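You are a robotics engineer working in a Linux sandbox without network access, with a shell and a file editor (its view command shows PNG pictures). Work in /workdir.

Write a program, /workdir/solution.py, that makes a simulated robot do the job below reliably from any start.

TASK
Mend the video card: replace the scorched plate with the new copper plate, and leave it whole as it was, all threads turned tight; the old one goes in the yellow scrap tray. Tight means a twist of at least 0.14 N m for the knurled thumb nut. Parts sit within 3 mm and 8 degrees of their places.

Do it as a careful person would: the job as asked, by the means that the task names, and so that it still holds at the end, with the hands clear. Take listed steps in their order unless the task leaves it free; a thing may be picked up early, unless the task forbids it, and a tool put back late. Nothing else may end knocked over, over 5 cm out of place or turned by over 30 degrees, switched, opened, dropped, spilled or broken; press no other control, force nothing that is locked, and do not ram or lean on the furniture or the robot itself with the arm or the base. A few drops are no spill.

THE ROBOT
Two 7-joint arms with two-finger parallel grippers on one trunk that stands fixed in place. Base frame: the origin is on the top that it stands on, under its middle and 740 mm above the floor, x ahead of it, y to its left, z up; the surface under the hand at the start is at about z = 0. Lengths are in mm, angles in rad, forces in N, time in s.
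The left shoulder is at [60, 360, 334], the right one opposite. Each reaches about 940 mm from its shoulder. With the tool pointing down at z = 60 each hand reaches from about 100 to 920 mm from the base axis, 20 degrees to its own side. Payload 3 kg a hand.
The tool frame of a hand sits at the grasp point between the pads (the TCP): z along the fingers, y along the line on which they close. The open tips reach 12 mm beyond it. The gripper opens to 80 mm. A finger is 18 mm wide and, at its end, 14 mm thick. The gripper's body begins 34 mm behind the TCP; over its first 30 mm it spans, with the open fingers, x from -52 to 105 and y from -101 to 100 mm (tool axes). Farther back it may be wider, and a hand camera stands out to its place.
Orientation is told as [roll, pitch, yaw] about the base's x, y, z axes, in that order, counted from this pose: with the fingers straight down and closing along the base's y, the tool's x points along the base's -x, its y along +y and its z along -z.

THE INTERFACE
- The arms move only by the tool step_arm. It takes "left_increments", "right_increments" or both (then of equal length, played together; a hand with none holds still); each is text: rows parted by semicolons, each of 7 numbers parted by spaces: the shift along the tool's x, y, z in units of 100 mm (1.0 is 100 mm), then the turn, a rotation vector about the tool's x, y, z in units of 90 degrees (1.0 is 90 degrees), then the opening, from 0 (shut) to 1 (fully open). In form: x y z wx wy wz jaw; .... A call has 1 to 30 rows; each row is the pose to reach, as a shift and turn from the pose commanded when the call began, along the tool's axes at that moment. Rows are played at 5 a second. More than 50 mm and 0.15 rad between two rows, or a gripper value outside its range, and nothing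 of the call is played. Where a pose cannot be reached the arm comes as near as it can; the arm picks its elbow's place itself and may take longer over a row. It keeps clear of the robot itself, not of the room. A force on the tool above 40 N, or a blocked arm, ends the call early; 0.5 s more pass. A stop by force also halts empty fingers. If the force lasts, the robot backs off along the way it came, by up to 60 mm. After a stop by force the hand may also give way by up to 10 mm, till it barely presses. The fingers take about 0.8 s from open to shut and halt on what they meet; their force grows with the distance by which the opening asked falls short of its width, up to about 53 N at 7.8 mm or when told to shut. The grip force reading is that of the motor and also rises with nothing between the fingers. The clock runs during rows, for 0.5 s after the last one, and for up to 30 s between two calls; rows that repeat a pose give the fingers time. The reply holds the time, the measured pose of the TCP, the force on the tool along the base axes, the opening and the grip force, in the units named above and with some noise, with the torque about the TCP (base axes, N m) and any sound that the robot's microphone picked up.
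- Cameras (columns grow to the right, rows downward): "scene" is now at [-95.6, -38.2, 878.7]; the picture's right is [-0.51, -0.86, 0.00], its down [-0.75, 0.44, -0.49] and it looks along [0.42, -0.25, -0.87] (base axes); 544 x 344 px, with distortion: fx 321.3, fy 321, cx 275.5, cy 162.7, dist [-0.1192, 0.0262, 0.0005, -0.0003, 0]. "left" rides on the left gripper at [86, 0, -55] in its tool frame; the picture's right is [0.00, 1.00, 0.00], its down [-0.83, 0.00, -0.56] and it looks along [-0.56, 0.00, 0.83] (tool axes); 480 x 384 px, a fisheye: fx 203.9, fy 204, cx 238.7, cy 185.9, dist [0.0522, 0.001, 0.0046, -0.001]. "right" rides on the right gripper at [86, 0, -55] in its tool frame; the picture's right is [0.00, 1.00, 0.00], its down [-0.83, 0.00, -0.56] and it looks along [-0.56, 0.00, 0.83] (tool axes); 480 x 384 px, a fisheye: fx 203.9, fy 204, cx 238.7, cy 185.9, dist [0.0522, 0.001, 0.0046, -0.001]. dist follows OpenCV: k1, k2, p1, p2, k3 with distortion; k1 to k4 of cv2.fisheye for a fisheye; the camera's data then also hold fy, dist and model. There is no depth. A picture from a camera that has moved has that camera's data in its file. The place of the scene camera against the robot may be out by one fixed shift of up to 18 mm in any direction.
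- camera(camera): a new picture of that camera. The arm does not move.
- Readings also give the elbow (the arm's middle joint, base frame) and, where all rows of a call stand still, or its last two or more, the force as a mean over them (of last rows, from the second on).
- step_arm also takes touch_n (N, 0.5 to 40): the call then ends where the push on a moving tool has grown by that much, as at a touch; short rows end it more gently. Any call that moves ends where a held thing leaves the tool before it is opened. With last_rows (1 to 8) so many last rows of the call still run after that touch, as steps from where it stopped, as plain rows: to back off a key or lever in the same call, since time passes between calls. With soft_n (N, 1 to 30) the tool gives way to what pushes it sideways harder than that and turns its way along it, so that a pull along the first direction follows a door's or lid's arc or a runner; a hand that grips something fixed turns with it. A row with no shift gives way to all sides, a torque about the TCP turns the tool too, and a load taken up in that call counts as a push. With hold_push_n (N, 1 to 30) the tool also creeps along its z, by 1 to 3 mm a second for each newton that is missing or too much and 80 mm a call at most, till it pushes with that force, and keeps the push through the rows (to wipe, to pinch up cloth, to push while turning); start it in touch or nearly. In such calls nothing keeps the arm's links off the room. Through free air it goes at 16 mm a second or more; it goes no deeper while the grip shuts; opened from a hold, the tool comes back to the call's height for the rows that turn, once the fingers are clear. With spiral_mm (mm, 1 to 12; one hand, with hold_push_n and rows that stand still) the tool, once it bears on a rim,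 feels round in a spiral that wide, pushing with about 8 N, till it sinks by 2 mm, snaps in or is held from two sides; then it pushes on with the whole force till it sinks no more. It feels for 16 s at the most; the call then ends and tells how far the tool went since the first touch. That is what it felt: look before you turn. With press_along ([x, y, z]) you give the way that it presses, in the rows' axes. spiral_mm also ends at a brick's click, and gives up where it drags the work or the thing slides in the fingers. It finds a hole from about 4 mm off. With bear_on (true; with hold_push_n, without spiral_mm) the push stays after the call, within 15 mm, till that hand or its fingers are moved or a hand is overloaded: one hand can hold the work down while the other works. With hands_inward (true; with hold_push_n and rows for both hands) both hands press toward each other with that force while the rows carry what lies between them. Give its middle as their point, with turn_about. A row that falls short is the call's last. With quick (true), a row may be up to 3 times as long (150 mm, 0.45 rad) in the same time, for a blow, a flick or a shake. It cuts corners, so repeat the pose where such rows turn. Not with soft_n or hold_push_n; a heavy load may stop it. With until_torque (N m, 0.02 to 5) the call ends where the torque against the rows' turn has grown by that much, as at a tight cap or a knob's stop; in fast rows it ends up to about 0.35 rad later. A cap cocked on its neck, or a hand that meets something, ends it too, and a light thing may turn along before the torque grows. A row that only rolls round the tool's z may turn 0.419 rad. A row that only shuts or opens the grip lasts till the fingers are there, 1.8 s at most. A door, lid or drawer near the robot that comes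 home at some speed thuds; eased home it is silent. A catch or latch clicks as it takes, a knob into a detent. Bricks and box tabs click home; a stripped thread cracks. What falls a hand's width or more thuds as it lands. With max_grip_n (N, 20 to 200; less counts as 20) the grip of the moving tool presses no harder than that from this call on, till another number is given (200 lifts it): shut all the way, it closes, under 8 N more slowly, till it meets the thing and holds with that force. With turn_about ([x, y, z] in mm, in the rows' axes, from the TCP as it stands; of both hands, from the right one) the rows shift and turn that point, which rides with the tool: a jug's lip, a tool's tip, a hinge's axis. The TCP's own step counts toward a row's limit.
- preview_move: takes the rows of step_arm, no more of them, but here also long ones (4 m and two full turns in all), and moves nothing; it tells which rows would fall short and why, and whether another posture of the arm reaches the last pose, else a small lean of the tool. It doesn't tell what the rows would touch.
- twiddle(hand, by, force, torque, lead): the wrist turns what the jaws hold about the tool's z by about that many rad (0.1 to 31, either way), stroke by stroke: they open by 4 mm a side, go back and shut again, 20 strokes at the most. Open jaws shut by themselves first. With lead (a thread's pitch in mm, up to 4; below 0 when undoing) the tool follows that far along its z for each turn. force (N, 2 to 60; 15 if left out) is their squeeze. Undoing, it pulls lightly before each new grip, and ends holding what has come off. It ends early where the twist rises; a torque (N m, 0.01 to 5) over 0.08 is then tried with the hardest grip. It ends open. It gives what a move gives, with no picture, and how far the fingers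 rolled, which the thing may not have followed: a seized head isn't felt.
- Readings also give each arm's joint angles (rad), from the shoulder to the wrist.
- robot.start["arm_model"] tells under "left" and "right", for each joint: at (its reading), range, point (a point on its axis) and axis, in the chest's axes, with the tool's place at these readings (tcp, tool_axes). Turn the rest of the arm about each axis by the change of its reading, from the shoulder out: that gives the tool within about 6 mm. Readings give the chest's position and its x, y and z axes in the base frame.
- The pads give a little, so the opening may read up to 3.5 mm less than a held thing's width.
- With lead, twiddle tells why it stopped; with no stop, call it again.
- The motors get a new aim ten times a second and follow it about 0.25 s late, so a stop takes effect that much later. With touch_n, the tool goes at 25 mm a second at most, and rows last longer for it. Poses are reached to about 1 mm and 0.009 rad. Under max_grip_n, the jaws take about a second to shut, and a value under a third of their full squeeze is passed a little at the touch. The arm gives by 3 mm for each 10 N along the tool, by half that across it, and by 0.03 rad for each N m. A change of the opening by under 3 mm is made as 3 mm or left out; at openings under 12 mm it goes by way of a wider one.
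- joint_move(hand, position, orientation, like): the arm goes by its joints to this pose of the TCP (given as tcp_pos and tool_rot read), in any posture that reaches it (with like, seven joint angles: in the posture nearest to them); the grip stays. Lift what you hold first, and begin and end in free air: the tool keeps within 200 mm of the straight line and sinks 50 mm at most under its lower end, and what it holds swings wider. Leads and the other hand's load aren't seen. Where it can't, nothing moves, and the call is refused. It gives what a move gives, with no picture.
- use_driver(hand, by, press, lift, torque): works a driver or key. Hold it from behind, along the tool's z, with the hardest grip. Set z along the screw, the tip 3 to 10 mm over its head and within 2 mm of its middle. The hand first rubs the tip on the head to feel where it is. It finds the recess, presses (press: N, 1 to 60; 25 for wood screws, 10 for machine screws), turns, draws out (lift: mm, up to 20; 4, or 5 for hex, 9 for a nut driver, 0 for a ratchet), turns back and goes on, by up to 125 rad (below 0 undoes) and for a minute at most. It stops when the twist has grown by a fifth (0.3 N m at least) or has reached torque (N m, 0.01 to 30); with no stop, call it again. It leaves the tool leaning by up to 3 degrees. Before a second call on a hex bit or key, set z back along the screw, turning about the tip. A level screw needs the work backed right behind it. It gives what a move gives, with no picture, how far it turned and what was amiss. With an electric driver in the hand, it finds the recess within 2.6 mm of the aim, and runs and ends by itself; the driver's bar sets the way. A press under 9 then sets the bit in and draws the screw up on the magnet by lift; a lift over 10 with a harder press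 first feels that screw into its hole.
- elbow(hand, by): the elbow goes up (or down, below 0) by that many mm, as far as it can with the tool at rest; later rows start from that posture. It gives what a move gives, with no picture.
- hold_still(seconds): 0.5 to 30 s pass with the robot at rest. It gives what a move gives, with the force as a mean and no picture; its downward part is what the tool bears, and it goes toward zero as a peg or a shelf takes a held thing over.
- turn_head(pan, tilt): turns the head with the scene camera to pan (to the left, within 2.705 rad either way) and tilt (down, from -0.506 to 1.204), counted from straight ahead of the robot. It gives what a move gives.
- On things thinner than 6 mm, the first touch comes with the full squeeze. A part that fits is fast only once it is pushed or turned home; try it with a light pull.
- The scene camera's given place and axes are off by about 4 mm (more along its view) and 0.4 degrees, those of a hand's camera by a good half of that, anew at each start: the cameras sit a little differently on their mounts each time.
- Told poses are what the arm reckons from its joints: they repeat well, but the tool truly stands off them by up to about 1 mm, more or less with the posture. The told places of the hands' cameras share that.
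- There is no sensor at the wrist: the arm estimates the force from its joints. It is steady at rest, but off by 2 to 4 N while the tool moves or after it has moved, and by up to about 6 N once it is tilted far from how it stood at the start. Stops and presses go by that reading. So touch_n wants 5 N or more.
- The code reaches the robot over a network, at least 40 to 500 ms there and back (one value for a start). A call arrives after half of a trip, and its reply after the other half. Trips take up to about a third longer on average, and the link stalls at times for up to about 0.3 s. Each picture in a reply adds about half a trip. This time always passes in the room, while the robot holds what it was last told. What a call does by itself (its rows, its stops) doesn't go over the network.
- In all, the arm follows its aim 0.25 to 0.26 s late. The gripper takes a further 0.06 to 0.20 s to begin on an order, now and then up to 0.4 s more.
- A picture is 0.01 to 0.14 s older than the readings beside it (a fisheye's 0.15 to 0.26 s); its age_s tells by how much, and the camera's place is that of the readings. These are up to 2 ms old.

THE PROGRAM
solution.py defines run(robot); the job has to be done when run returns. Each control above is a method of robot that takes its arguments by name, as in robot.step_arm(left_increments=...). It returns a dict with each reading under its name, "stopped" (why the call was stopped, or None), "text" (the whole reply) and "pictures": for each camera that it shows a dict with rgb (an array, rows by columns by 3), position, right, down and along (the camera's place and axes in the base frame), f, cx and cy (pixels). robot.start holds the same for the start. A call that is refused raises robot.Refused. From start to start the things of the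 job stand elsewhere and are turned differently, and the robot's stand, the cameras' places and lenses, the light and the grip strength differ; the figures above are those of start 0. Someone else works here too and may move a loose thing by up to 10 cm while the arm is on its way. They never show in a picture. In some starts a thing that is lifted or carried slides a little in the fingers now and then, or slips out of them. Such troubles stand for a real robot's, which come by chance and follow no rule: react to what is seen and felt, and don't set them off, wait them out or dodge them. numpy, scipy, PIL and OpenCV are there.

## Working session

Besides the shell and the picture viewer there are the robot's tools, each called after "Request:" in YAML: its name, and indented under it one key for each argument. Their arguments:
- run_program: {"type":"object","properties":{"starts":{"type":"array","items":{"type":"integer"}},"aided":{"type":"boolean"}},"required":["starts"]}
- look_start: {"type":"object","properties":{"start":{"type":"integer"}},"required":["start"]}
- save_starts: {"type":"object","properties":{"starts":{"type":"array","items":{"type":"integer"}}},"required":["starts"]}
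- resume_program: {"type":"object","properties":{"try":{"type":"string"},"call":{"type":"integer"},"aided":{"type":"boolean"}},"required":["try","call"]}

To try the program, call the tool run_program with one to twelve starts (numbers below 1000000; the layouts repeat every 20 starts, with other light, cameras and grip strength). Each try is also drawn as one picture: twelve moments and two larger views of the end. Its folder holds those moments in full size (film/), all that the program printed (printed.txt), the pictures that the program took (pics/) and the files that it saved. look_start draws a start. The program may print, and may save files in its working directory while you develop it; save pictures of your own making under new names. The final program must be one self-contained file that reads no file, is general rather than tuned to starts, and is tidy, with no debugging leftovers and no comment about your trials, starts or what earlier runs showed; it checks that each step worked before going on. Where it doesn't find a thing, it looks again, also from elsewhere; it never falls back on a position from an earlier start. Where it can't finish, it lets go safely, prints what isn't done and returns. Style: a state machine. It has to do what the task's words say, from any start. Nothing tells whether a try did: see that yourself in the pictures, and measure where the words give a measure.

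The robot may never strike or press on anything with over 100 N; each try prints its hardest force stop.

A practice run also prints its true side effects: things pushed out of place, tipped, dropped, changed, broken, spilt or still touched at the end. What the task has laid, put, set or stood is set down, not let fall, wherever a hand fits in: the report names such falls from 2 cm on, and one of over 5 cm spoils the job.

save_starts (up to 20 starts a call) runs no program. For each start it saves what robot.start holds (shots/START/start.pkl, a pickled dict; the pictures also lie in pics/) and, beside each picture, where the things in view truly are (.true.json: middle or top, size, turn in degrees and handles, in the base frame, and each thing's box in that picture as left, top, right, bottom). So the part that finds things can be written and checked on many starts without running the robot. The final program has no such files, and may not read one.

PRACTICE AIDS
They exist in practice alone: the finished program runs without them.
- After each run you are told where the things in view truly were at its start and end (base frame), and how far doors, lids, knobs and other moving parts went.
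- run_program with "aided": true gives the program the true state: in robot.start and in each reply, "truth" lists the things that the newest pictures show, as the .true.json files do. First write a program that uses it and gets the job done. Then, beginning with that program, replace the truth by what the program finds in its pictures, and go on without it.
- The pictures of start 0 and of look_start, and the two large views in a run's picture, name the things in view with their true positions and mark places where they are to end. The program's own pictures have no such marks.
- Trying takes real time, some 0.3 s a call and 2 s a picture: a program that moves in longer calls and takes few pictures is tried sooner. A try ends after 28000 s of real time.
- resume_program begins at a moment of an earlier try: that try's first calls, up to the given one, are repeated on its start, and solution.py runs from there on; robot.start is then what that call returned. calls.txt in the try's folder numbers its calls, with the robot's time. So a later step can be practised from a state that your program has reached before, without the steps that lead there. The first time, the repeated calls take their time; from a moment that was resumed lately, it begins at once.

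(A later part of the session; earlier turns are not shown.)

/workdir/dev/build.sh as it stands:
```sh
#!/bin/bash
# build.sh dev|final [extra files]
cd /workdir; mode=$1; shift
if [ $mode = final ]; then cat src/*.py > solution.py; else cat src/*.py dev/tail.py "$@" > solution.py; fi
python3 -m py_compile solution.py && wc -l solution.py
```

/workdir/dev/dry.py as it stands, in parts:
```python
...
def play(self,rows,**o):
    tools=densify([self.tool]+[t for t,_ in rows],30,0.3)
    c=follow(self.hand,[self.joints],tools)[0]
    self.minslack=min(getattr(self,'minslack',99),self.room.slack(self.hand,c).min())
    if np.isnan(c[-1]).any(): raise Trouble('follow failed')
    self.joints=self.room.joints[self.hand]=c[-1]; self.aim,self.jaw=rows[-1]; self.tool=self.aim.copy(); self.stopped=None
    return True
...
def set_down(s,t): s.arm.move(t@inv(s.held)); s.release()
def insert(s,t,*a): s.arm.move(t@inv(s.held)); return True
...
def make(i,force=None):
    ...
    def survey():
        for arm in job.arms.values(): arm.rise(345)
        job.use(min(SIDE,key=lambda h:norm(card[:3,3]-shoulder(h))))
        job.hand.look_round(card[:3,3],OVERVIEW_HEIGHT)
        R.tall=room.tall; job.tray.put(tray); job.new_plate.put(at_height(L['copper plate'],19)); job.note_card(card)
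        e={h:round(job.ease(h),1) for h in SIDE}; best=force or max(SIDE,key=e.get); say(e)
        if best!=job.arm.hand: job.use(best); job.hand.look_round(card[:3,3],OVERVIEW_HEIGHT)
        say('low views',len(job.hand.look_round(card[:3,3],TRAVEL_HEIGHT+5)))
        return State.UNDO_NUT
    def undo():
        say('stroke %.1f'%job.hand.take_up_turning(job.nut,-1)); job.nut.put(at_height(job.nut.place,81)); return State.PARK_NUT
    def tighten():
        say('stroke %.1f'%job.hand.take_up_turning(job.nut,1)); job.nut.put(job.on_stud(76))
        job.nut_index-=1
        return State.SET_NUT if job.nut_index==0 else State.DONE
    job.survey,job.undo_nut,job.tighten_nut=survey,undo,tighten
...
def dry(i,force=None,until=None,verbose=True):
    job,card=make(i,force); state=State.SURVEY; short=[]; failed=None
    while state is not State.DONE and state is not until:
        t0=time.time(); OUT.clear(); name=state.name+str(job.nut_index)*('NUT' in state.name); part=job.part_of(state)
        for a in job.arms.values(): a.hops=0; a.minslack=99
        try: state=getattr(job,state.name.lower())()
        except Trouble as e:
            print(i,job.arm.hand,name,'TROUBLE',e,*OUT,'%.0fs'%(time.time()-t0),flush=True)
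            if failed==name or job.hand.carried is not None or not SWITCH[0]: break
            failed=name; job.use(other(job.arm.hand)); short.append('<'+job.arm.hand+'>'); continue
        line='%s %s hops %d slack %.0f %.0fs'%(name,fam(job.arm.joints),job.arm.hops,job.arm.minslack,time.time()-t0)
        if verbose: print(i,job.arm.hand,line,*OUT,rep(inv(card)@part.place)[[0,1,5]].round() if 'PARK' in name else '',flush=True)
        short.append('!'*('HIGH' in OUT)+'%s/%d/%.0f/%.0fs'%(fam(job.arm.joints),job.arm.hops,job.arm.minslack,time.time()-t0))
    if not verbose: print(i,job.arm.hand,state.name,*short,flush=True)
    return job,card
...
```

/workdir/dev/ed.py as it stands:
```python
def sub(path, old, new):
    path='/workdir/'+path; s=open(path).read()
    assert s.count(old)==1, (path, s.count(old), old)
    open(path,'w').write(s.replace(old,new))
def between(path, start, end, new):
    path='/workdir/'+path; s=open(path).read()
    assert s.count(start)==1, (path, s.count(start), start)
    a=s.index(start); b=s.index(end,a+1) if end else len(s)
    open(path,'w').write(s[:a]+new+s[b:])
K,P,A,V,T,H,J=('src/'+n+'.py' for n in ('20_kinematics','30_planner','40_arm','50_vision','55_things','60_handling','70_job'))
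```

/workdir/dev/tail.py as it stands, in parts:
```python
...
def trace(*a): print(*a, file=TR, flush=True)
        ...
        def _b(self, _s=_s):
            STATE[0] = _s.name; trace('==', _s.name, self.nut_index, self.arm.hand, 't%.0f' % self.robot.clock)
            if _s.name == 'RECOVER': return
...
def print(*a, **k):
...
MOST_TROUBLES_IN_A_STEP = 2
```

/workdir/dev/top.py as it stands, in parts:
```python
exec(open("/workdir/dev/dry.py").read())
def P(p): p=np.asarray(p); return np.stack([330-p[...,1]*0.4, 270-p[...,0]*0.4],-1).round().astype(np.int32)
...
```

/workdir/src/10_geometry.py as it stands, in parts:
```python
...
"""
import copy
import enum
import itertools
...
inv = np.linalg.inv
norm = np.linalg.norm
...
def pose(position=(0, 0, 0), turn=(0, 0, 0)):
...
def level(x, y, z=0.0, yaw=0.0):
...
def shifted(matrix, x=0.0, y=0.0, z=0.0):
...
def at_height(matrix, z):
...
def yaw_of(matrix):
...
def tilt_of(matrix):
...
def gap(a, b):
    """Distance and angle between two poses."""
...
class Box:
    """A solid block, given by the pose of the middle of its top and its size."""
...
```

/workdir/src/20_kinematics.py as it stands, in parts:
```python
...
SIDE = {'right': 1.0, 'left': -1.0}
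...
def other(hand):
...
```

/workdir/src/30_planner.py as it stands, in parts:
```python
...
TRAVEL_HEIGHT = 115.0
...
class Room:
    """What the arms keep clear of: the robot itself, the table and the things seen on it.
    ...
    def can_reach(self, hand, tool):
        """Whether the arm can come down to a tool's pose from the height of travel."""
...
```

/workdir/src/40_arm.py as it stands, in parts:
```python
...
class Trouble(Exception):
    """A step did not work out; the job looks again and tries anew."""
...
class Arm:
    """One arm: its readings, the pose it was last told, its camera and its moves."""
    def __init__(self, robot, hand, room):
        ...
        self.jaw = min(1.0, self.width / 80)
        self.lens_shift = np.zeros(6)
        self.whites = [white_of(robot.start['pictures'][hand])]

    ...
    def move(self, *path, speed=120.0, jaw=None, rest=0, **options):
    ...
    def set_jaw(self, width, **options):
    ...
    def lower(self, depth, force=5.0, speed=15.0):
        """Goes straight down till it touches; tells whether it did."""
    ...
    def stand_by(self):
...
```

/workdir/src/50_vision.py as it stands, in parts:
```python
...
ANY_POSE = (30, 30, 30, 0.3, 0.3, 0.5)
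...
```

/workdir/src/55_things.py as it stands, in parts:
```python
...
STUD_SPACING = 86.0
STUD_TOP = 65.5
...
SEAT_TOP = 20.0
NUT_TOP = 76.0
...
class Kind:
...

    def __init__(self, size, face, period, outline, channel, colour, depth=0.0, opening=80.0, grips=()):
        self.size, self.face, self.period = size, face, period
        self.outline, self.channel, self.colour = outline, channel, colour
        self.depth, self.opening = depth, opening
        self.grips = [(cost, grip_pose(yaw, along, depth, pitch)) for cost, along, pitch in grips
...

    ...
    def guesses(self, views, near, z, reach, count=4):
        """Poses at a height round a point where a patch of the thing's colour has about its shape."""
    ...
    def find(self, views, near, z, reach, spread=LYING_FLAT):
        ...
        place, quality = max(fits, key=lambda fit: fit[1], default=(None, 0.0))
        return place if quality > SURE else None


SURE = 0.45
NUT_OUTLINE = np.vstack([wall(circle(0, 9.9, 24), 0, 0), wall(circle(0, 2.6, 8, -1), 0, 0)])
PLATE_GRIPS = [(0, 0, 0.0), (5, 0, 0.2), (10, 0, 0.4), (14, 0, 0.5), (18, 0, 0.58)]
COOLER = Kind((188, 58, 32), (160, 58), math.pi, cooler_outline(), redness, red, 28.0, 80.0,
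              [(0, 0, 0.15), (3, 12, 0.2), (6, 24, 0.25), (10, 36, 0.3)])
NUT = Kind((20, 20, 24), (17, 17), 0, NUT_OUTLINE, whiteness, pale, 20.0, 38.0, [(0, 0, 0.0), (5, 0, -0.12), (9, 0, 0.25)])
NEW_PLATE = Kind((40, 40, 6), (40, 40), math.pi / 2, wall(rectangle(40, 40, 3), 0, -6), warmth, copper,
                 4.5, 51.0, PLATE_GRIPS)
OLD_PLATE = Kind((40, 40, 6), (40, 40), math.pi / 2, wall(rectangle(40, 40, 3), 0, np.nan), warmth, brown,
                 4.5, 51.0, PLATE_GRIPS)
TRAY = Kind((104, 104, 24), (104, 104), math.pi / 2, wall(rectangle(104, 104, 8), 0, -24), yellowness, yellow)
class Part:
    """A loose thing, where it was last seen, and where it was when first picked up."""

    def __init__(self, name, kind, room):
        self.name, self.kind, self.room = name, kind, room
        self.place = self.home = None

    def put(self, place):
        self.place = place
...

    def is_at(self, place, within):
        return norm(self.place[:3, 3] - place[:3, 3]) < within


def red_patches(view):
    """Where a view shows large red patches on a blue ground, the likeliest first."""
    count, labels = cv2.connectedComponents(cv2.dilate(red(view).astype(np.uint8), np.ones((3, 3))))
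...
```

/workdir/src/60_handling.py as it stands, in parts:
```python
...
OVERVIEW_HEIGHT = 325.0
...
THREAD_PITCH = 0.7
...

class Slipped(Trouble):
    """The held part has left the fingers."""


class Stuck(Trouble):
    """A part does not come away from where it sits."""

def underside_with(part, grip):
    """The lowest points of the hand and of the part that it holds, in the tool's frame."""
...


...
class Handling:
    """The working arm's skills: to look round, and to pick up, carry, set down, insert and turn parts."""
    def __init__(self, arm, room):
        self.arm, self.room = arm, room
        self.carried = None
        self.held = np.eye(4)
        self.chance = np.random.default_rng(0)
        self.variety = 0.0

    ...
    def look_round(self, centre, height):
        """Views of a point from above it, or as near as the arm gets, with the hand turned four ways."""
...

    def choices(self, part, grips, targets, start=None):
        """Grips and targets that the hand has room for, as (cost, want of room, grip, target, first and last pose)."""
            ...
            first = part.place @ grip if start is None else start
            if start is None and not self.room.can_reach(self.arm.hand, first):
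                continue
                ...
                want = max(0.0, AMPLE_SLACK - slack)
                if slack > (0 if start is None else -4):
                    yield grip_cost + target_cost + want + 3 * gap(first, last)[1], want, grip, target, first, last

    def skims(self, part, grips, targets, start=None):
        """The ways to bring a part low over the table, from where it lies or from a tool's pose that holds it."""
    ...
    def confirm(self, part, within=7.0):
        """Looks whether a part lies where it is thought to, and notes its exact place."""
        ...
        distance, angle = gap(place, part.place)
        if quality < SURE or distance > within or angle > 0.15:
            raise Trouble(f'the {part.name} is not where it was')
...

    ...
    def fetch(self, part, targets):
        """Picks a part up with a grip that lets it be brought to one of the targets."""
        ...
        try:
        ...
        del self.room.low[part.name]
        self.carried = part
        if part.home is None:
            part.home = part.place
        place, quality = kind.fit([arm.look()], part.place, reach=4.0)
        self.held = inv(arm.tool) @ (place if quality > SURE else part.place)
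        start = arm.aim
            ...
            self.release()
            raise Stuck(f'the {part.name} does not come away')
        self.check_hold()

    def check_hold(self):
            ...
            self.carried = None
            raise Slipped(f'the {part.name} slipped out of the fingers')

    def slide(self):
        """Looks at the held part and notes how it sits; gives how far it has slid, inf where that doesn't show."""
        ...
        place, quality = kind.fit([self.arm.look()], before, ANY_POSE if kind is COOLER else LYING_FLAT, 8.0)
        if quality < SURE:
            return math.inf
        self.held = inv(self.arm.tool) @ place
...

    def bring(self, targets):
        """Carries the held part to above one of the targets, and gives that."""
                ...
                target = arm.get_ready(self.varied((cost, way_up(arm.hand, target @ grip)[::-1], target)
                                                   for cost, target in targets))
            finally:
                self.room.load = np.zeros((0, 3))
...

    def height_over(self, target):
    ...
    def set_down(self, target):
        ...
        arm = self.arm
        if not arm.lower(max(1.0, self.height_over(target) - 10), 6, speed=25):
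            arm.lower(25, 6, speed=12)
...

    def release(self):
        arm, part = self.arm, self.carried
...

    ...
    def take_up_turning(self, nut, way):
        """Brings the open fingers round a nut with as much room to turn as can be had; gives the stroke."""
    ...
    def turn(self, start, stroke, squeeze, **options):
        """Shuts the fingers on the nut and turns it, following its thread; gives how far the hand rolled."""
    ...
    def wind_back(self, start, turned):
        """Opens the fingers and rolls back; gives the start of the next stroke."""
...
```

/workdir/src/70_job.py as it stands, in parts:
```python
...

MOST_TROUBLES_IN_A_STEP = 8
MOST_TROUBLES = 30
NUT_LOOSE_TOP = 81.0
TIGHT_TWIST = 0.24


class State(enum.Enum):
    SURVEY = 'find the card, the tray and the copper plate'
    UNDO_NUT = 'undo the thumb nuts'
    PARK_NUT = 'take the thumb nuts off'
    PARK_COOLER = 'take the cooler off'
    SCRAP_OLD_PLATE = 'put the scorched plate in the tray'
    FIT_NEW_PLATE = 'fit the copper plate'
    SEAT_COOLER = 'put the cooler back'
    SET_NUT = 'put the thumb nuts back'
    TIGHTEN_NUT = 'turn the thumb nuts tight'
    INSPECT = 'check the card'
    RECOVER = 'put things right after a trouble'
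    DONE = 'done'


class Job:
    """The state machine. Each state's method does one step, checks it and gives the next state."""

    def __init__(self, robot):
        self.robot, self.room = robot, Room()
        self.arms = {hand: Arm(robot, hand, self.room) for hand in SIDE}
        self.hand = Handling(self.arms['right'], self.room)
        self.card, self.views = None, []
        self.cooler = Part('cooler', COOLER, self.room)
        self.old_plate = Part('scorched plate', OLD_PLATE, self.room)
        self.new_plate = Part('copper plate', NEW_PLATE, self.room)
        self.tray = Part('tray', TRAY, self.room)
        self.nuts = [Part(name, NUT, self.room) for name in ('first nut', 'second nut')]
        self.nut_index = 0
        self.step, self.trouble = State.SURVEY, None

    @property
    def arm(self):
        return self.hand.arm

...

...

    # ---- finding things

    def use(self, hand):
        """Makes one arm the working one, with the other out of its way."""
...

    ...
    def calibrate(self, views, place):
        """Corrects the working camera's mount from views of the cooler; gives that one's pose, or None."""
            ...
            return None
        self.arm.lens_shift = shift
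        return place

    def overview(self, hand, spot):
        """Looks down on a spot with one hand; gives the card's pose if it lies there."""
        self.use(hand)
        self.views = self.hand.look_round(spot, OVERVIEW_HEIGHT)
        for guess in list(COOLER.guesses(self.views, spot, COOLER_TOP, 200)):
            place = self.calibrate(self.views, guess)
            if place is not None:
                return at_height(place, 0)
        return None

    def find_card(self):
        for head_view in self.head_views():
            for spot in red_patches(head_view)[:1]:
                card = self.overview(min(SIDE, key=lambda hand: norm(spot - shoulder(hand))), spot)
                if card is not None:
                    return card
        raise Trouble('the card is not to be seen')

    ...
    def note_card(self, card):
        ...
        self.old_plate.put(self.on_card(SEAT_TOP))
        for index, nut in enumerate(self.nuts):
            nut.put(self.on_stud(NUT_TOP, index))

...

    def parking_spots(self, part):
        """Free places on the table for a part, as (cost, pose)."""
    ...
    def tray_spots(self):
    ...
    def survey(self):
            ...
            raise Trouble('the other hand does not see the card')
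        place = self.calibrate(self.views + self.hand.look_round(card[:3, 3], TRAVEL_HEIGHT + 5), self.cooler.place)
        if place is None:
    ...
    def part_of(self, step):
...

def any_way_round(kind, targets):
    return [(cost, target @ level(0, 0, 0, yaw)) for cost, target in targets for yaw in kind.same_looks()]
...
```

```bash
cd /workdir && python3 - <<'EOF'
exec(open('/workdir/dev/ed.py').read())
sub(T,'''    """A loose thing, where it was last seen, and where it was when first picked up."""''','''    """A loose thing: where it was last seen, where it was when first picked up, and how far it has been dealt with."""''')
sub(T,'''        self.place = self.home = None
''','''        self.place = self.home = None
        self.loose = self.fitted = self.tight = False
''')
sub(T,'''    def is_at(self, place, within):
        return norm(self.place[:3, 3] - place[:3, 3]) < within
''','''    def is_at(self, place, within):
        return norm(self.place[:3, 3] - place[:3, 3]) < within

    def is_parked(self):
        return self.place[2, 3] < self.kind.size[2] + 4
''')
sub(T,"depth=0.0, opening=80.0, grips=()):","depth=0.0, opening=80.0, grips=(), sure=0.45):")
sub(T,"self.depth, self.opening = depth, opening","self.depth, self.opening, self.sure = depth, opening, sure")
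sub(T,"return place if quality > SURE else None","return place if quality > self.sure else None")
sub(T,"SURE = 0.45\n","")
sub(T,"[(0, 0, 0.0), (5, 0, -0.12), (9, 0, 0.25)])","[(0, 0, 0.0), (5, 0, -0.12), (9, 0, 0.25)], 0.6)")
sub(H,"if quality < SURE or distance","if quality < part.kind.sure or distance")
sub(H,"place if quality > SURE else part.place","place if quality > kind.sure else part.place")
sub(H,"        if quality < SURE:\n","        if quality < kind.sure:\n")
sub(H,"        self.carried = None\n        self.held = np.eye(4)\n","        self.carried = None\n        self.held = np.eye(4)\n        self.pocket = np.eye(4)\n")
sub(H,'''    def choices(''','''    def clears_rim(self, tool):
        """The plate's pocket has notches for the fingers only on two sides."""
        local = inv(self.pocket) @ tool
        return norm(local[:3, 3]) > 20 or abs(local[1, 1]) > 0.9

    def choices(''')
sub(H,"if start is None and not self.room.can_reach(self.arm.hand, first):","if start is None and not (self.clears_rim(first) and self.room.can_reach(self.arm.hand, first)):")
sub(H,"if slack > (0 if start is None else -4):","if slack > (0 if start is None else -4) and self.clears_rim(last):")
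sub(H,"for cost, target in targets))\n            finally","for cost, target in targets if self.clears_rim(target @ grip)))\n            finally")
sub(H,"        self.carried = part\n","        self.carried, part.fitted = part, False\n")
sub(H,"            raise Stuck(f'the {part.name} does not come away')","            part.loose = False\n            raise Trouble(f'the {part.name} does not come away')")
between(H,"class Slipped(","def underside_with","")
sub(H,"raise Slipped(","raise Trouble(")
between(H,"        if not arm.lower(max(1.0, self.height_over(target) - 10)","    def release",'''        touched = arm.lower(max(1.0, self.height_over(target) - 10), 6, speed=25) or arm.lower(25, 6, speed=12)
        self.check_hold()
        if not touched or self.height_over(target) > 11:
            self.room.low[f'blocked {len(self.room.low)}'] = Box(target, self.carried.kind.size)
            raise Trouble(f'the {self.carried.name} did not come to stand')
        self.release()

''')
sub(A,"        self.lens_shift = np.zeros(6)\n","        self.lens_shift, self.calibrated = np.zeros(6), False\n")
between(J,"MOST_TROUBLES_IN_A_STEP = 8","    # ---- finding things",'''MOST_TROUBLES_IN_A_STEP = 8
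MOST_TROUBLES = 30
NUT_LOOSE_TOP = 81.0
TIGHT_TWIST = 0.24


class State(enum.Enum):
    SURVEY = 'find the card, the tray and the copper plate'
    UNDO_NUT = 'undo the thumb nuts'
    PARK_NUT = 'take the thumb nuts off'
    PARK_COOLER = 'take the cooler off'
    SCRAP_OLD_PLATE = 'put the scorched plate in the tray'
    FIT_NEW_PLATE = 'fit the copper plate'
    SEAT_COOLER = 'put the cooler back'
    SET_NUT = 'put the thumb nuts back'
    TIGHTEN_NUT = 'turn the thumb nuts tight'
    INSPECT = 'check the card'
    RECOVER = 'put things right after a trouble'
    DONE = 'done'


class Job:
    """The state machine. A state's method does one step and checks it; what is known then gives the next state."""

    def __init__(self, robot):
        self.robot, self.room = robot, Room()
        self.arms = {hand: Arm(robot, hand, self.room) for hand in SIDE}
        self.hand = Handling(self.arms['right'], self.room)
        self.card, self.views = None, []
        self.cooler = Part('cooler', COOLER, self.room)
        self.old_plate = Part('scorched plate', OLD_PLATE, self.room)
        self.new_plate = Part('copper plate', NEW_PLATE, self.room)
        self.tray = Part('tray', TRAY, self.room)
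        self.nuts = [Part(name, NUT, self.room) for name in ('first nut', 'second nut')]
        self.surveyed = self.inspected = False
        self.part, self.trouble = None, None

    @property
    def arm(self):
        return self.hand.arm

    def on_card(self, z, along=0.0):
        return self.card @ level(along, 0, z)

    def on_stud(self, nut, z):
        return self.on_card(z, STUD_SPACING * (1, -1)[self.nuts.index(nut)])

    def is_on_stud(self, nut):
        return nut.is_at(self.on_stud(nut, NUT_TOP + 2), 8)

    def next_step(self):
        """The state that comes next, and the part that it deals with."""
        if not self.surveyed:
            return State.SURVEY, None
        if not self.new_plate.fitted:
            for nut in self.nuts:
                if not nut.is_parked():
                    return (State.UNDO_NUT if self.is_on_stud(nut) and not nut.loose else State.PARK_NUT), nut
            if not self.cooler.is_parked():
                return State.PARK_COOLER, self.cooler
            if not self.old_plate.fitted:
                return State.SCRAP_OLD_PLATE, self.old_plate
            return State.FIT_NEW_PLATE, self.new_plate
        if not self.cooler.fitted:
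            return State.SEAT_COOLER, self.cooler
        for nut in reversed(self.nuts):
            if not nut.tight:
                return (State.TIGHTEN_NUT if self.is_on_stud(nut) else State.SET_NUT), nut
        return (State.DONE if self.inspected else State.INSPECT), None

    def run(self):
        troubles = []
        step = state = State.SURVEY
        while state is not State.DONE:
            self.hand.variety = 4.0 * troubles.count((step, self.part))
            try:
                getattr(self, state.name.lower())()
            except (Trouble, self.robot.Refused) as trouble:
                print(f'Trouble at "{state.value}": {trouble}.')
                troubles.append((step, self.part))
                if troubles.count(troubles[-1]) > MOST_TROUBLES_IN_A_STEP or len(troubles) > MOST_TROUBLES:
                    break
                self.trouble, state = trouble, State.RECOVER
            else:
                step, self.part = self.next_step()
                state = step
        self.let_go()
        steps = list(State)
        left = [later.value for later in steps[steps.index(step):steps.index(State.RECOVER)]]
        print('Not done: ' + '; '.join(left) + '.' if left else 'The card is mended.')

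    def let_go(self):
        """Sets down what the hand may still hold, and takes the hand away."""
        hand, arm = self.hand, self.arm
        with contextlib.suppress(Trouble, self.robot.Refused):
            if hand.carried is not None:
                self.lay_aside(self.parking_spots(hand.carried))
        with contextlib.suppress(Trouble, self.robot.Refused):
            if hand.carried is not None:
                arm.lower(arm.aim[2, 3] - 12, 6, speed=20)
                hand.release()
            hand.open_fingers()
            arm.stand_by()

''')
sub('src/10_geometry.py','import copy\n','import contextlib\nimport copy\n')
sub(H,'''    def release(self):''','''    def open_fingers(self):
        """Opens the fingers clear of whatever may be between them."""
        self.arm.set_jaw(max(self.arm.width + 11, NUT.opening))

    def release(self):''')
sub(J,'''        self.arm.lens_shift = shift
        return place
''','''        self.arm.lens_shift = shift
        return place

    def calibrate_closely(self, views):
        """Adds views from near to those from high up; gives the cooler's pose."""
        place = self.calibrate(views + self.hand.look_round(self.cooler.place[:3, 3], TRAVEL_HEIGHT + 5), self.cooler.place)
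        if place is None:
            raise Trouble('the cooler does not show clearly')
        self.arm.calibrated = True
        return place

    def change_hands(self):
        hand = self.arm.hand
        self.use(other(hand))
        try:
            if not self.arm.calibrated:
                self.calibrate_closely(self.hand.look_round(self.cooler.place[:3, 3], OVERVIEW_HEIGHT))
        except Trouble:
            self.use(hand)
''')
between(J,"        for index, nut in enumerate(self.nuts):\n            nut.put(self.on_stud(NUT_TOP, index))","    def parking_spots",'''        self.hand.pocket = self.old_plate.place
        for nut in self.nuts:
            nut.put(self.on_stud(nut, NUT_TOP))

    def locate(self, part):
        """Looks for a part round where it was last, first from near, then from high up."""
        kind = part.kind
        heights = {round(part.place[2, 3]), kind.size[2], round((part.place if part.home is None else part.home)[2, 3])}
        taken = [nut for nut in self.nuts if kind is NUT and nut is not part]
        for height, reach in ((170, 150), (OVERVIEW_HEIGHT, 400)):
            views = self.hand.look_round(part.place[:2, 3], height)
            fits = [kind.fit(views, guess, ANY_POSE, 8.0)
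                    for z in heights for guess in kind.guesses(views, part.place[:3, 3], z, reach)]
            fits = [fit for fit in fits if fit[1] > kind.sure and not any(nut.is_at(fit[0], 12) for nut in taken)]
            if fits:
                place = max(fits, key=lambda fit: fit[1])[0]
                place = min((way for _, way in any_way_round(kind, [(0, place)])), key=lambda way: gap(way, part.place)[1])
                part.put(place if tilt_of(place) > 0.1 else level(*place[:3, 3], yaw_of(place)))
                return
        raise Trouble(f'the {part.name} is not to be seen')

''')
between(J,"        place = self.calibrate(self.views + self.hand.look_round(card","def any_way_round",'''        self.note_card(at_height(self.calibrate_closely(self.views), 0))
        self.surveyed = True

    def undo_nut(self):
        hand, arm, nut = self.hand, self.arm, self.part
        stroke = hand.take_up_turning(nut, -1)
        start, turns = arm.aim, 0.0
        while not nut.loose:
            if turns > 14:
                raise Trouble('the nut does not come off')
            turned = hand.turn(start, stroke, 45)
            turns -= turned / (2 * math.pi)
            nut.put(at_height(nut.place, min(NUT_LOOSE_TOP, nut.place[2, 3] - turned * THREAD_PITCH / (2 * math.pi))))
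            if nut.place[2, 3] > NUT_LOOSE_TOP - 1:
                before, z = arm.aim, arm.tool[2, 3]
                arm.move(shifted(before, z=4), rest=2)
                nut.loose = arm.tool[2, 3] - z > 2.2
                arm.move(before)
            start = hand.wind_back(start, turned)

    def lay_aside(self, spots):
        """Sets the held part down on the table and looks where it lies."""
        hand, part = self.hand, self.hand.carried
        spot = hand.bring(spots)
        hand.set_down(spot)
        part.put(level(*part.place[:2, 3], spot[2, 3], yaw_of(part.place)))
        hand.confirm(part, 12)
        part.put(part.place)

    def park(self, part):
        spots = self.parking_spots(part)
        self.hand.fetch(part, spots)
        self.hand.slide()
        self.lay_aside(spots)

    def cooler_spot(self):
        """Where the cooler is likely to be put once the nuts are off."""
        room, low = self.room, self.room.low
        room.low = {name: solid for name, solid in low.items() if name != 'cooler' and ('nut' not in name or solid.top < 50)}
        try:
            plans = room.plans(self.arm.hand, self.hand.skims(self.cooler, COOLER.grips, self.parking_spots(self.cooler)), 2)
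        finally:
            room.low = low
        return plans[0][2][1] if plans else self.cooler.place

    def park_nut(self):
        self.room.low['kept for the cooler'] = Box(self.cooler_spot(), COOLER.size)
        try:
            self.park(self.part)
        finally:
            del self.room.low['kept for the cooler']

    def park_cooler(self):
        self.park(self.cooler)

    def scrap_old_plate(self):
        hand, plate = self.hand, self.old_plate
        hand.fetch(plate, self.tray_spots())
        spot = hand.bring(self.tray_spots())
        hand.confirm(self.tray, 12)
        hand.set_down(spot)
        plate.put(at_height(plate.place, spot[2, 3]))
        hand.confirm(plate, 15)
        plate.fitted = True

    def fit(self, part, seats, entry, play, firm):
        """Fetches a part and lowers it into one of its seats, unless it has slid more than firm in the fingers."""
        hand = self.hand
        hand.fetch(part, seats)
        seat = hand.bring(seats)
        if hand.slide() > firm:
            raise Trouble(f'the {part.name} slid in the fingers')
        if not hand.insert(seat, entry, play):
            raise Trouble(f'the {part.name} does not go into its place')
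        hand.release()
        part.put(seat)
        hand.confirm(part, 3)
        part.fitted = True

    def fit_new_plate(self):
        self.fit(self.new_plate, any_way_round(NEW_PLATE, [(0, self.on_card(SEAT_TOP))]), 3, 1.5, 1.5)

    def seat_cooler(self):
        self.fit(self.cooler, [(0, self.cooler.home)], STUD_TOP - SEAT_TOP, 1.8, 2.5)

    def set_nut(self):
        seats = any_way_round(NUT, [(0, at_height(self.part.home, NUT_LOOSE_TOP))])
        self.fit(self.part, seats, STUD_TOP + NUT.size[2] - NUT_LOOSE_TOP, 3.5, 1.5)

    def tighten_nut(self):
        hand, arm, nut = self.hand, self.arm, self.part
        stroke = hand.take_up_turning(nut, 1)
        start, turns, stops = arm.aim, 0.0, 0
        while stops < 3:
            if turns > 12:
                raise Trouble('the nut does not come tight')
            turned = hand.turn(start, stroke, 45 if stops else 28, until_torque=TIGHT_TWIST)
            stops = stops + 1 if arm.stopped else 0
            turns += turned / (2 * math.pi)
            held = arm.twist
            arm.set_jaw(32)
            trace('  stroke %.2f turns %.2f twist %.2f %.2f' % (turned, turns, held, arm.twist), stops)
            start = hand.wind_back(start, turned)
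        nut.put(at_height(nut.place, NUT_TOP))
        nut.tight = True

    def inspect(self):
        views = self.hand.look_round(self.card[:3, 3], TRAVEL_HEIGHT + 15)
        for part, seat in [(self.cooler, self.cooler.home)] + [(nut, at_height(nut.home, NUT_TOP)) for nut in self.nuts]:
            place, quality = part.kind.fit(views, seat, ANY_POSE)
            if quality < part.kind.sure or norm(place[:3, 3] - seat[:3, 3]) > 2.5:
                part.tight = False
                raise Trouble(f'the {part.name} does not sit as it did')
        self.inspected = True

    def recover(self):
        hand = self.hand
        if hand.carried is not None:
            self.lay_aside(self.parking_spots(hand.carried))
        else:
            hand.open_fingers()
            if self.surveyed and isinstance(self.trouble, NoWay):
                self.change_hands()
            elif self.part is not None:
                self.locate(self.part)
        if self.part is self.old_plate:
            self.locate(self.tray)


''')
s=open('/workdir/dev/tail.py').read()
s=s.replace("trace('==', _s.name, self.nut_index,","trace('==', _s.name, self.part and self.part.name,")
open('/workdir/dev/tail.py','w').write(s)
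s=open('/workdir/dev/dry.py').read()
s=s.replace("        return State.UNDO_NUT\n","        job.surveyed=True\n")
s=s.replace("job.hand.take_up_turning(job.nut,-1)); job.nut.put(at_height(job.nut.place,81)); return State.PARK_NUT","job.hand.take_up_turning(job.part,-1)); job.part.put(at_height(job.part.place,81)); job.part.loose=True")
s=s.replace("""job.hand.take_up_turning(job.nut,1)); job.nut.put(job.on_stud(76))
        job.nut_index-=1
        return State.SET_NUT if job.nut_index==0 else State.DONE""","job.hand.take_up_turning(job.part,1)); job.part.put(job.on_stud(job.part,76)); job.part.tight=True")
s=s.replace("name=state.name+str(job.nut_index)*('NUT' in state.name); part=job.part_of(state)","part=job.part; name=state.name+(str(job.nuts.index(part)) if 'NUT' in state.name else '')")
s=s.replace("try: state=getattr(job,state.name.lower())()","try: getattr(job,state.name.lower())(); state,job.part=job.next_step()")
open('/workdir/dev/dry.py','w').write(s)
EOF
OMP_NUM_THREADS=1 python3 dev/dry.py 5 v && dev/build.sh dev
```

```text
5 left SURVEY n hops 13 slack 24 1s {'right': -1.1, 'left': -0.5} low views 4 
5 left UNDO_NUT0 n hops 4 slack 20 1s stroke -3.9 
5 left PARK_NUT0 n hops 1 slack 30 1s [160. 115.   0.]
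5 left UNDO_NUT1 F+ hops 6 slack 14 3s stroke -3.9 
5 left PARK_NUT1 F+ hops 1 slack 8 2s [-200.   70.    0.]
5 left PARK_COOLER n hops 6 slack 18 1s [ -5. 145.   0.]
5 left SCRAP_OLD_PLATE n hops 2 slack 19 2s 
5 left FIT_NEW_PLATE n hops 3 slack 0 1s 
5 left SEAT_COOLER n hops 2 slack 8 1s 
5 left SET_NUT1 F+ hops 6 slack 18 1s 
5 left TIGHTEN_NUT1 F+ hops 2 slack 17 3s stroke 3.9 
5 left SET_NUT0 n hops 6 slack 18 1s 
5 left TIGHTEN_NUT0 n hops 1 slack 23 0s stroke 3.9 
5 left INSPECT n hops 7 slack 19 0s 
1766 solution.py
```

```bash
cd /workdir && ls -la src dev && wc -l src/* && cat dev/build.sh dev/tail.py dev/tr.sh
```

```text
dev:
total 248
drwxr-xr-x  2 agent agent 4096 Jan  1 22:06 .
drwxr-xr-x 10 agent agent 4096 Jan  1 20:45 ..
-rwxr-xr-x  1 agent agent  227 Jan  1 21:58 all.sh
-rw-r--r--  1 agent agent 2175 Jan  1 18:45 base.py
-rwxr-xr-x  1 agent agent  238 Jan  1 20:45 build.sh
-rw-r--r--  1 agent agent 1081 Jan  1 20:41 c1.py
-rw-r--r--  1 agent agent 4382 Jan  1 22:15 dry.py
-rw-r--r--  1 agent agent  543 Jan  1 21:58 ed.py
-rw-r--r--  1 agent agent  952 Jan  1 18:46 ex1.py
-rw-r--r--  1 agent agent  925 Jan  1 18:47 ex2.py
-rw-r--r--  1 agent agent 1707 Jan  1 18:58 ex3.py
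-rw-r--r--  1 agent agent 3523 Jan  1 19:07 ex4.py
-rw-r--r--  1 agent agent 1810 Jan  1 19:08 ex5.py
-rw-r--r--  1 agent agent 2266 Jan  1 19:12 ex6.py
-rw-r--r--  1 agent agent 1898 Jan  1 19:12 exlib.py
-rw-r--r--  1 agent agent  863 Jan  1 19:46 f1.py
-rw-r--r--  1 agent agent 3567 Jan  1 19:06 kin.py
-rw-r--r--  1 agent agent 1189 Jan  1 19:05 kin_fit.py
-rw-r--r--  1 agent agent  727 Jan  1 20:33 l1.py
-rw-r--r--  1 agent agent  530 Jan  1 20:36 l2.py
-rw-r--r--  1 agent agent  489 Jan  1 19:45 lib.py
-rw-r--r--  1 agent agent  193 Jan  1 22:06 low.py
-rw-r--r--  1 agent agent  755 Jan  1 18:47 mont.py
-rw-r--r--  1 agent agent 2727 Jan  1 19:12 mv.py
-rw-r--r--  1 agent agent   56 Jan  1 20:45 only_survey.py
-rw-r--r--  1 agent agent  789 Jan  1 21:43 ortho.py
-rw-r--r--  1 agent agent  987 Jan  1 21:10 rl.py
-rw-r--r--  1 agent agent  799 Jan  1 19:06 t1.py
-rw-r--r--  1 agent agent  793 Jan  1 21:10 t10.py
-rw-r--r--  1 agent agent 1000 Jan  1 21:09 t11.py
-rw-r--r--  1 agent agent 1275 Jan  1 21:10 t12.py
-rw-r--r--  1 agent agent 1733 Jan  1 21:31 t13.py
-rw-r--r--  1 agent agent  702 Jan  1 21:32 t14.py
-rw-r--r--  1 agent agent  759 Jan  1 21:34 t15.py
-rw-r--r--  1 agent agent 1123 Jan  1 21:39 t16.py
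-rw-r--r--  1 agent agent 1060 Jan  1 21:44 t17.py
-rw-r--r--  1 agent agent 2283 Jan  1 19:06 t2.py
-rw-r--r--  1 agent agent 1294 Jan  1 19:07 t2lib.py
-rw-r--r--  1 agent agent 1222 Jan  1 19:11 t3.py
-rw-r--r--  1 agent agent  636 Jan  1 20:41 t4.py
-rw-r--r--  1 agent agent  792 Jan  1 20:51 t5.py
-rw-r--r--  1 agent agent  845 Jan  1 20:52 t6.py
-rw-r--r--  1 agent agent  673 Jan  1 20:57 t7.py
-rw-r--r--  1 agent agent  509 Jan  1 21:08 t8.py
-rw-r--r--  1 agent agent 1160 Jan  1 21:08 t9.py
-rw-r--r--  1 agent agent 5084 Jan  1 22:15 tail.py
-rw-r--r--  1 agent agent 1310 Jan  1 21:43 top.py
-rwxr-xr-x  1 agent agent  199 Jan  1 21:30 tr.sh
-rw-r--r--  1 agent agent 2913 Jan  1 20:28 v1.py
-rw-r--r--  1 agent agent 1071 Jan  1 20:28 v2.py
-rw-r--r--  1 agent agent  444 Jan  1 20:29 v3.py
-rw-r--r--  1 agent agent 1382 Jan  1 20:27 vlib.py
-rw-r--r--  1 agent agent 3814 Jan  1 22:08 why.py
-rw-r--r--  1 agent agent 5144 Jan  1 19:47 x7.py
-rw-r--r--  1 agent agent 1922 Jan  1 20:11 x8.py
-rw-r--r--  1 agent agent 3784 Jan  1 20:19 x9.py
-rw-r--r--  1 agent agent 1681 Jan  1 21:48 x_guard.py
-rw-r--r--  1 agent agent 1256 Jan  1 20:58 x_hops.py
-rw-r--r--  1 agent agent 3084 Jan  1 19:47 xlib.py

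src:
total 100
drwxr-xr-x  2 agent agent  4096 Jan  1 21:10 .
drwxr-xr-x 10 agent agent  4096 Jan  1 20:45 ..
-rw-r--r--  1 agent agent  2976 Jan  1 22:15 10_geometry.py
-rw-r--r--  1 agent agent  7216 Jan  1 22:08 20_kinematics.py
-rw-r--r--  1 agent agent 11588 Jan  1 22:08 30_planner.py
-rw-r--r--  1 agent agent  7679 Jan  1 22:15 40_arm.py
-rw-r--r--  1 agent agent 10981 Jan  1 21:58 50_vision.py
-rw-r--r--  1 agent agent  8412 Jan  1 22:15 55_things.py
-rw-r--r--  1 agent agent 12362 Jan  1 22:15 60_handling.py
-rw-r--r--  1 agent agent 17532 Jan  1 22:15 70_job.py
  107 src/10_geometry.py
  149 src/20_kinematics.py
  220 src/30_planner.py
  173 src/40_arm.py
  241 src/50_vision.py
  163 src/55_things.py
  243 src/60_handling.py
  393 src/70_job.py
 1689 total
#!/bin/bash
# build.sh dev|final [extra files]
cd /workdir; mode=$1; shift
if [ $mode = final ]; then cat src/*.py > solution.py; else cat src/*.py dev/tail.py "$@" > solution.py; fi
python3 -m py_compile solution.py && wc -l solution.py


# ---- development tracing
import pickle, time, traceback
np.set_printoptions(linewidth=220, suppress=True, precision=2)
LOG, TR = [], open('trace.txt', 'w')
def rep(m): return np.r_[m[:3, 3], np.degrees(turn_of(m))].round(2)
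def trace(*a): print(*a, file=TR, flush=True)
class Spy:
    def __init__(self, robot):
        self.r, self.start, self.Refused, self.n, self.clock, self.truth = robot, robot.start, robot.Refused, 0, 0, {}
        self.cpu = time.process_time()
    def __getattr__(self, name):
        f = getattr(self.r, name)
        def call(**k):
            self.n += 1
            t_before = self.clock + time.process_time() - self.cpu
            try: r = f(**k)
            except self.Refused as e:
                trace('   #%d' % self.n, name, 'REFUSED', np.array(k.get('like', [])), np.array(k.get('position', [])), str(e)[:200]); raise
            self.clock = r.get('clock', self.clock); self.cpu = time.process_time()
            T = r.get('truth') or []
            T = [t for t in (T if isinstance(T, list) else T['things']) if 'centre' in t]
            if name == 'camera':
                arm = JOB.arms.get(k['camera'])
                LOG.append(dict(n=self.n, cam=k['camera'], pic=r['pictures'][k['camera']], truth=T, state=STATE[0], tool=arm and arm.tool.copy(), width=arm and arm.width, shift=arm and arm.lens_shift.copy(), white=arm and np.median(arm.whites, 0)))
                trace('   #%d picture %d' % (self.n, len(LOG) - 1), '; '.join('%s %s y%s t%s' % (t['name'].split()[0] if 'plate' in t['name'] else t['name'].split()[-1], t['centre'], t['yaw'], t['tilt']) for t in T if any(w in t['name'] for w in WATCH[0])))
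            elif name == 'preview_move':
                if 'short' in r['text']: trace('   #%d preview' % self.n, r['text'][:230])
            else:
                h = k.get('hand') or ('left' if 'left_increments' in k else 'right')
                opt = {a: b for a, b in k.items() if 'incr' not in a and a not in ('hand', 'position', 'orientation', 'like', 'press_along')}
                rows = k.get(h + '_increments', '').count(';') + 1
                extra = ' | '.join(l for l in r['text'].split('\n') if not l.startswith(('left', 'right', 'chest', 'head', 'clock')))[:260]
                trace('   #%d t%.0f %s %s' % (self.n, self.clock, h[0], 'rows%d' % rows if name == 'step_arm' else name), opt or '', r[h + '_tcp_pos'], r[h + '_tool_rot'], 'F', r[h + '_force'], 'Mz', r[h + '_moment'][2], 'w', r[h + '_grip_width'], (r[h + '_joint angles'], 'dev %.2f' % np.abs(np.array(k['like']) - r[h + '_joint angles']).max()) if name == 'joint_move' else '', extra)
            return r
        return call
STATE, WATCH = [''], [()]
def wrap_method(cls, name, before=None, after=None):
    f = getattr(cls, name)
    def g(self, *a, **k):
        if before: before(self, *a, **k)
        t0 = time.process_time()
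        r = f(self, *a, **k)
        if after: after(self, r, time.process_time() - t0, *a, **k)
        return r
    setattr(cls, name, g)
for _s in State:
    if hasattr(Job, _s.name.lower()):
        def _b(self, _s=_s):
            STATE[0] = _s.name; trace('==', _s.name, self.part and self.part.name, self.arm.hand, 't%.0f' % self.robot.clock)
            if _s.name == 'RECOVER': return
            WATCH[0] = ('nut',) if 'NUT' in _s.name else ('shroud', 'sink', 'fan') if 'COOLER' in _s.name else ('scorched', 'tray') if 'OLD' in _s.name else ('copper',) if 'NEW' in _s.name else ()
        wrap_method(Job, _s.name.lower(), _b)
KINDS = {id(v): k for k, v in globals().items() if isinstance(v, Kind)}
wrap_method(Kind, 'fit', after=lambda s, r, t, views, place, *a, **k: trace('  fit', KINDS[id(s)], len(views), rep(r[0]), 'q%.2f' % r[1], 'moved', rep(inv(place) @ r[0])))
wrap_method(Room, 'plans', after=lambda s, r, t, *a, **k: trace('  plans', len(r), '%.1fs' % t, *([r[0][0], 'slack %.1f' % s.slack_along(a[0], [r[0][0]], r[0][1][:1] + densify(r[0][1], 30, 0.3))[0]] if r else [])))
wrap_method(Handling, 'slide', after=lambda s, r, t: trace('  slide %.2f' % r, rep(s.held)))
wrap_method(Handling, 'insert', after=lambda s, r, t, target, *a: trace('  insert', r, 'over %.2f' % s.height_over(target), rep(inv(target) @ s.arm.tool @ s.held)))
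wrap_method(Job, 'calibrate', after=lambda s, r, t, *a: trace('  calibrated', r is not None and rep(r), s.arm.lens_shift * [1, 1, 1, 1000, 1000, 1000]))
wrap_method(Job, 'ease', after=lambda s, r, t, h: trace('  ease', h, round(r, 1), '%.1fs' % t))
_leaf = find_leaflet
def find_leaflet(views, card):
    r = _leaf(views, card); trace('  leaflet', None if r is None else rep(r @ level(0, 96.5))); return r
_print = print
def print(*a, **k):
    _print(*a, **k)
    if 'file' not in k: _print('PRINT', *a, file=TR, flush=True)
def run(robot):
    global JOB
    spy = Spy(robot); JOB = Job(spy)
    try: JOB.run()
    except Exception:
        trace(traceback.format_exc()); _print(traceback.format_exc()[-600:])
    finally:
        pickle.dump(LOG, open('log.pkl', 'wb')); _print('end t%.0f calls %d' % (spy.clock, spy.n))
MOST_TROUBLES_IN_A_STEP = 2
#!/bin/bash
# tr.sh RUN [from] [to] : compact trace
sed 's/F \[[^]]*\] Mz [^ ]* w [^ ]* *(\[/([/; s/stops so far[^|]*//' /workdir/runs/$1/trace.txt | cut -c1-${W:-230} | sed -n "${2:-1},${3:-9999}p"
```

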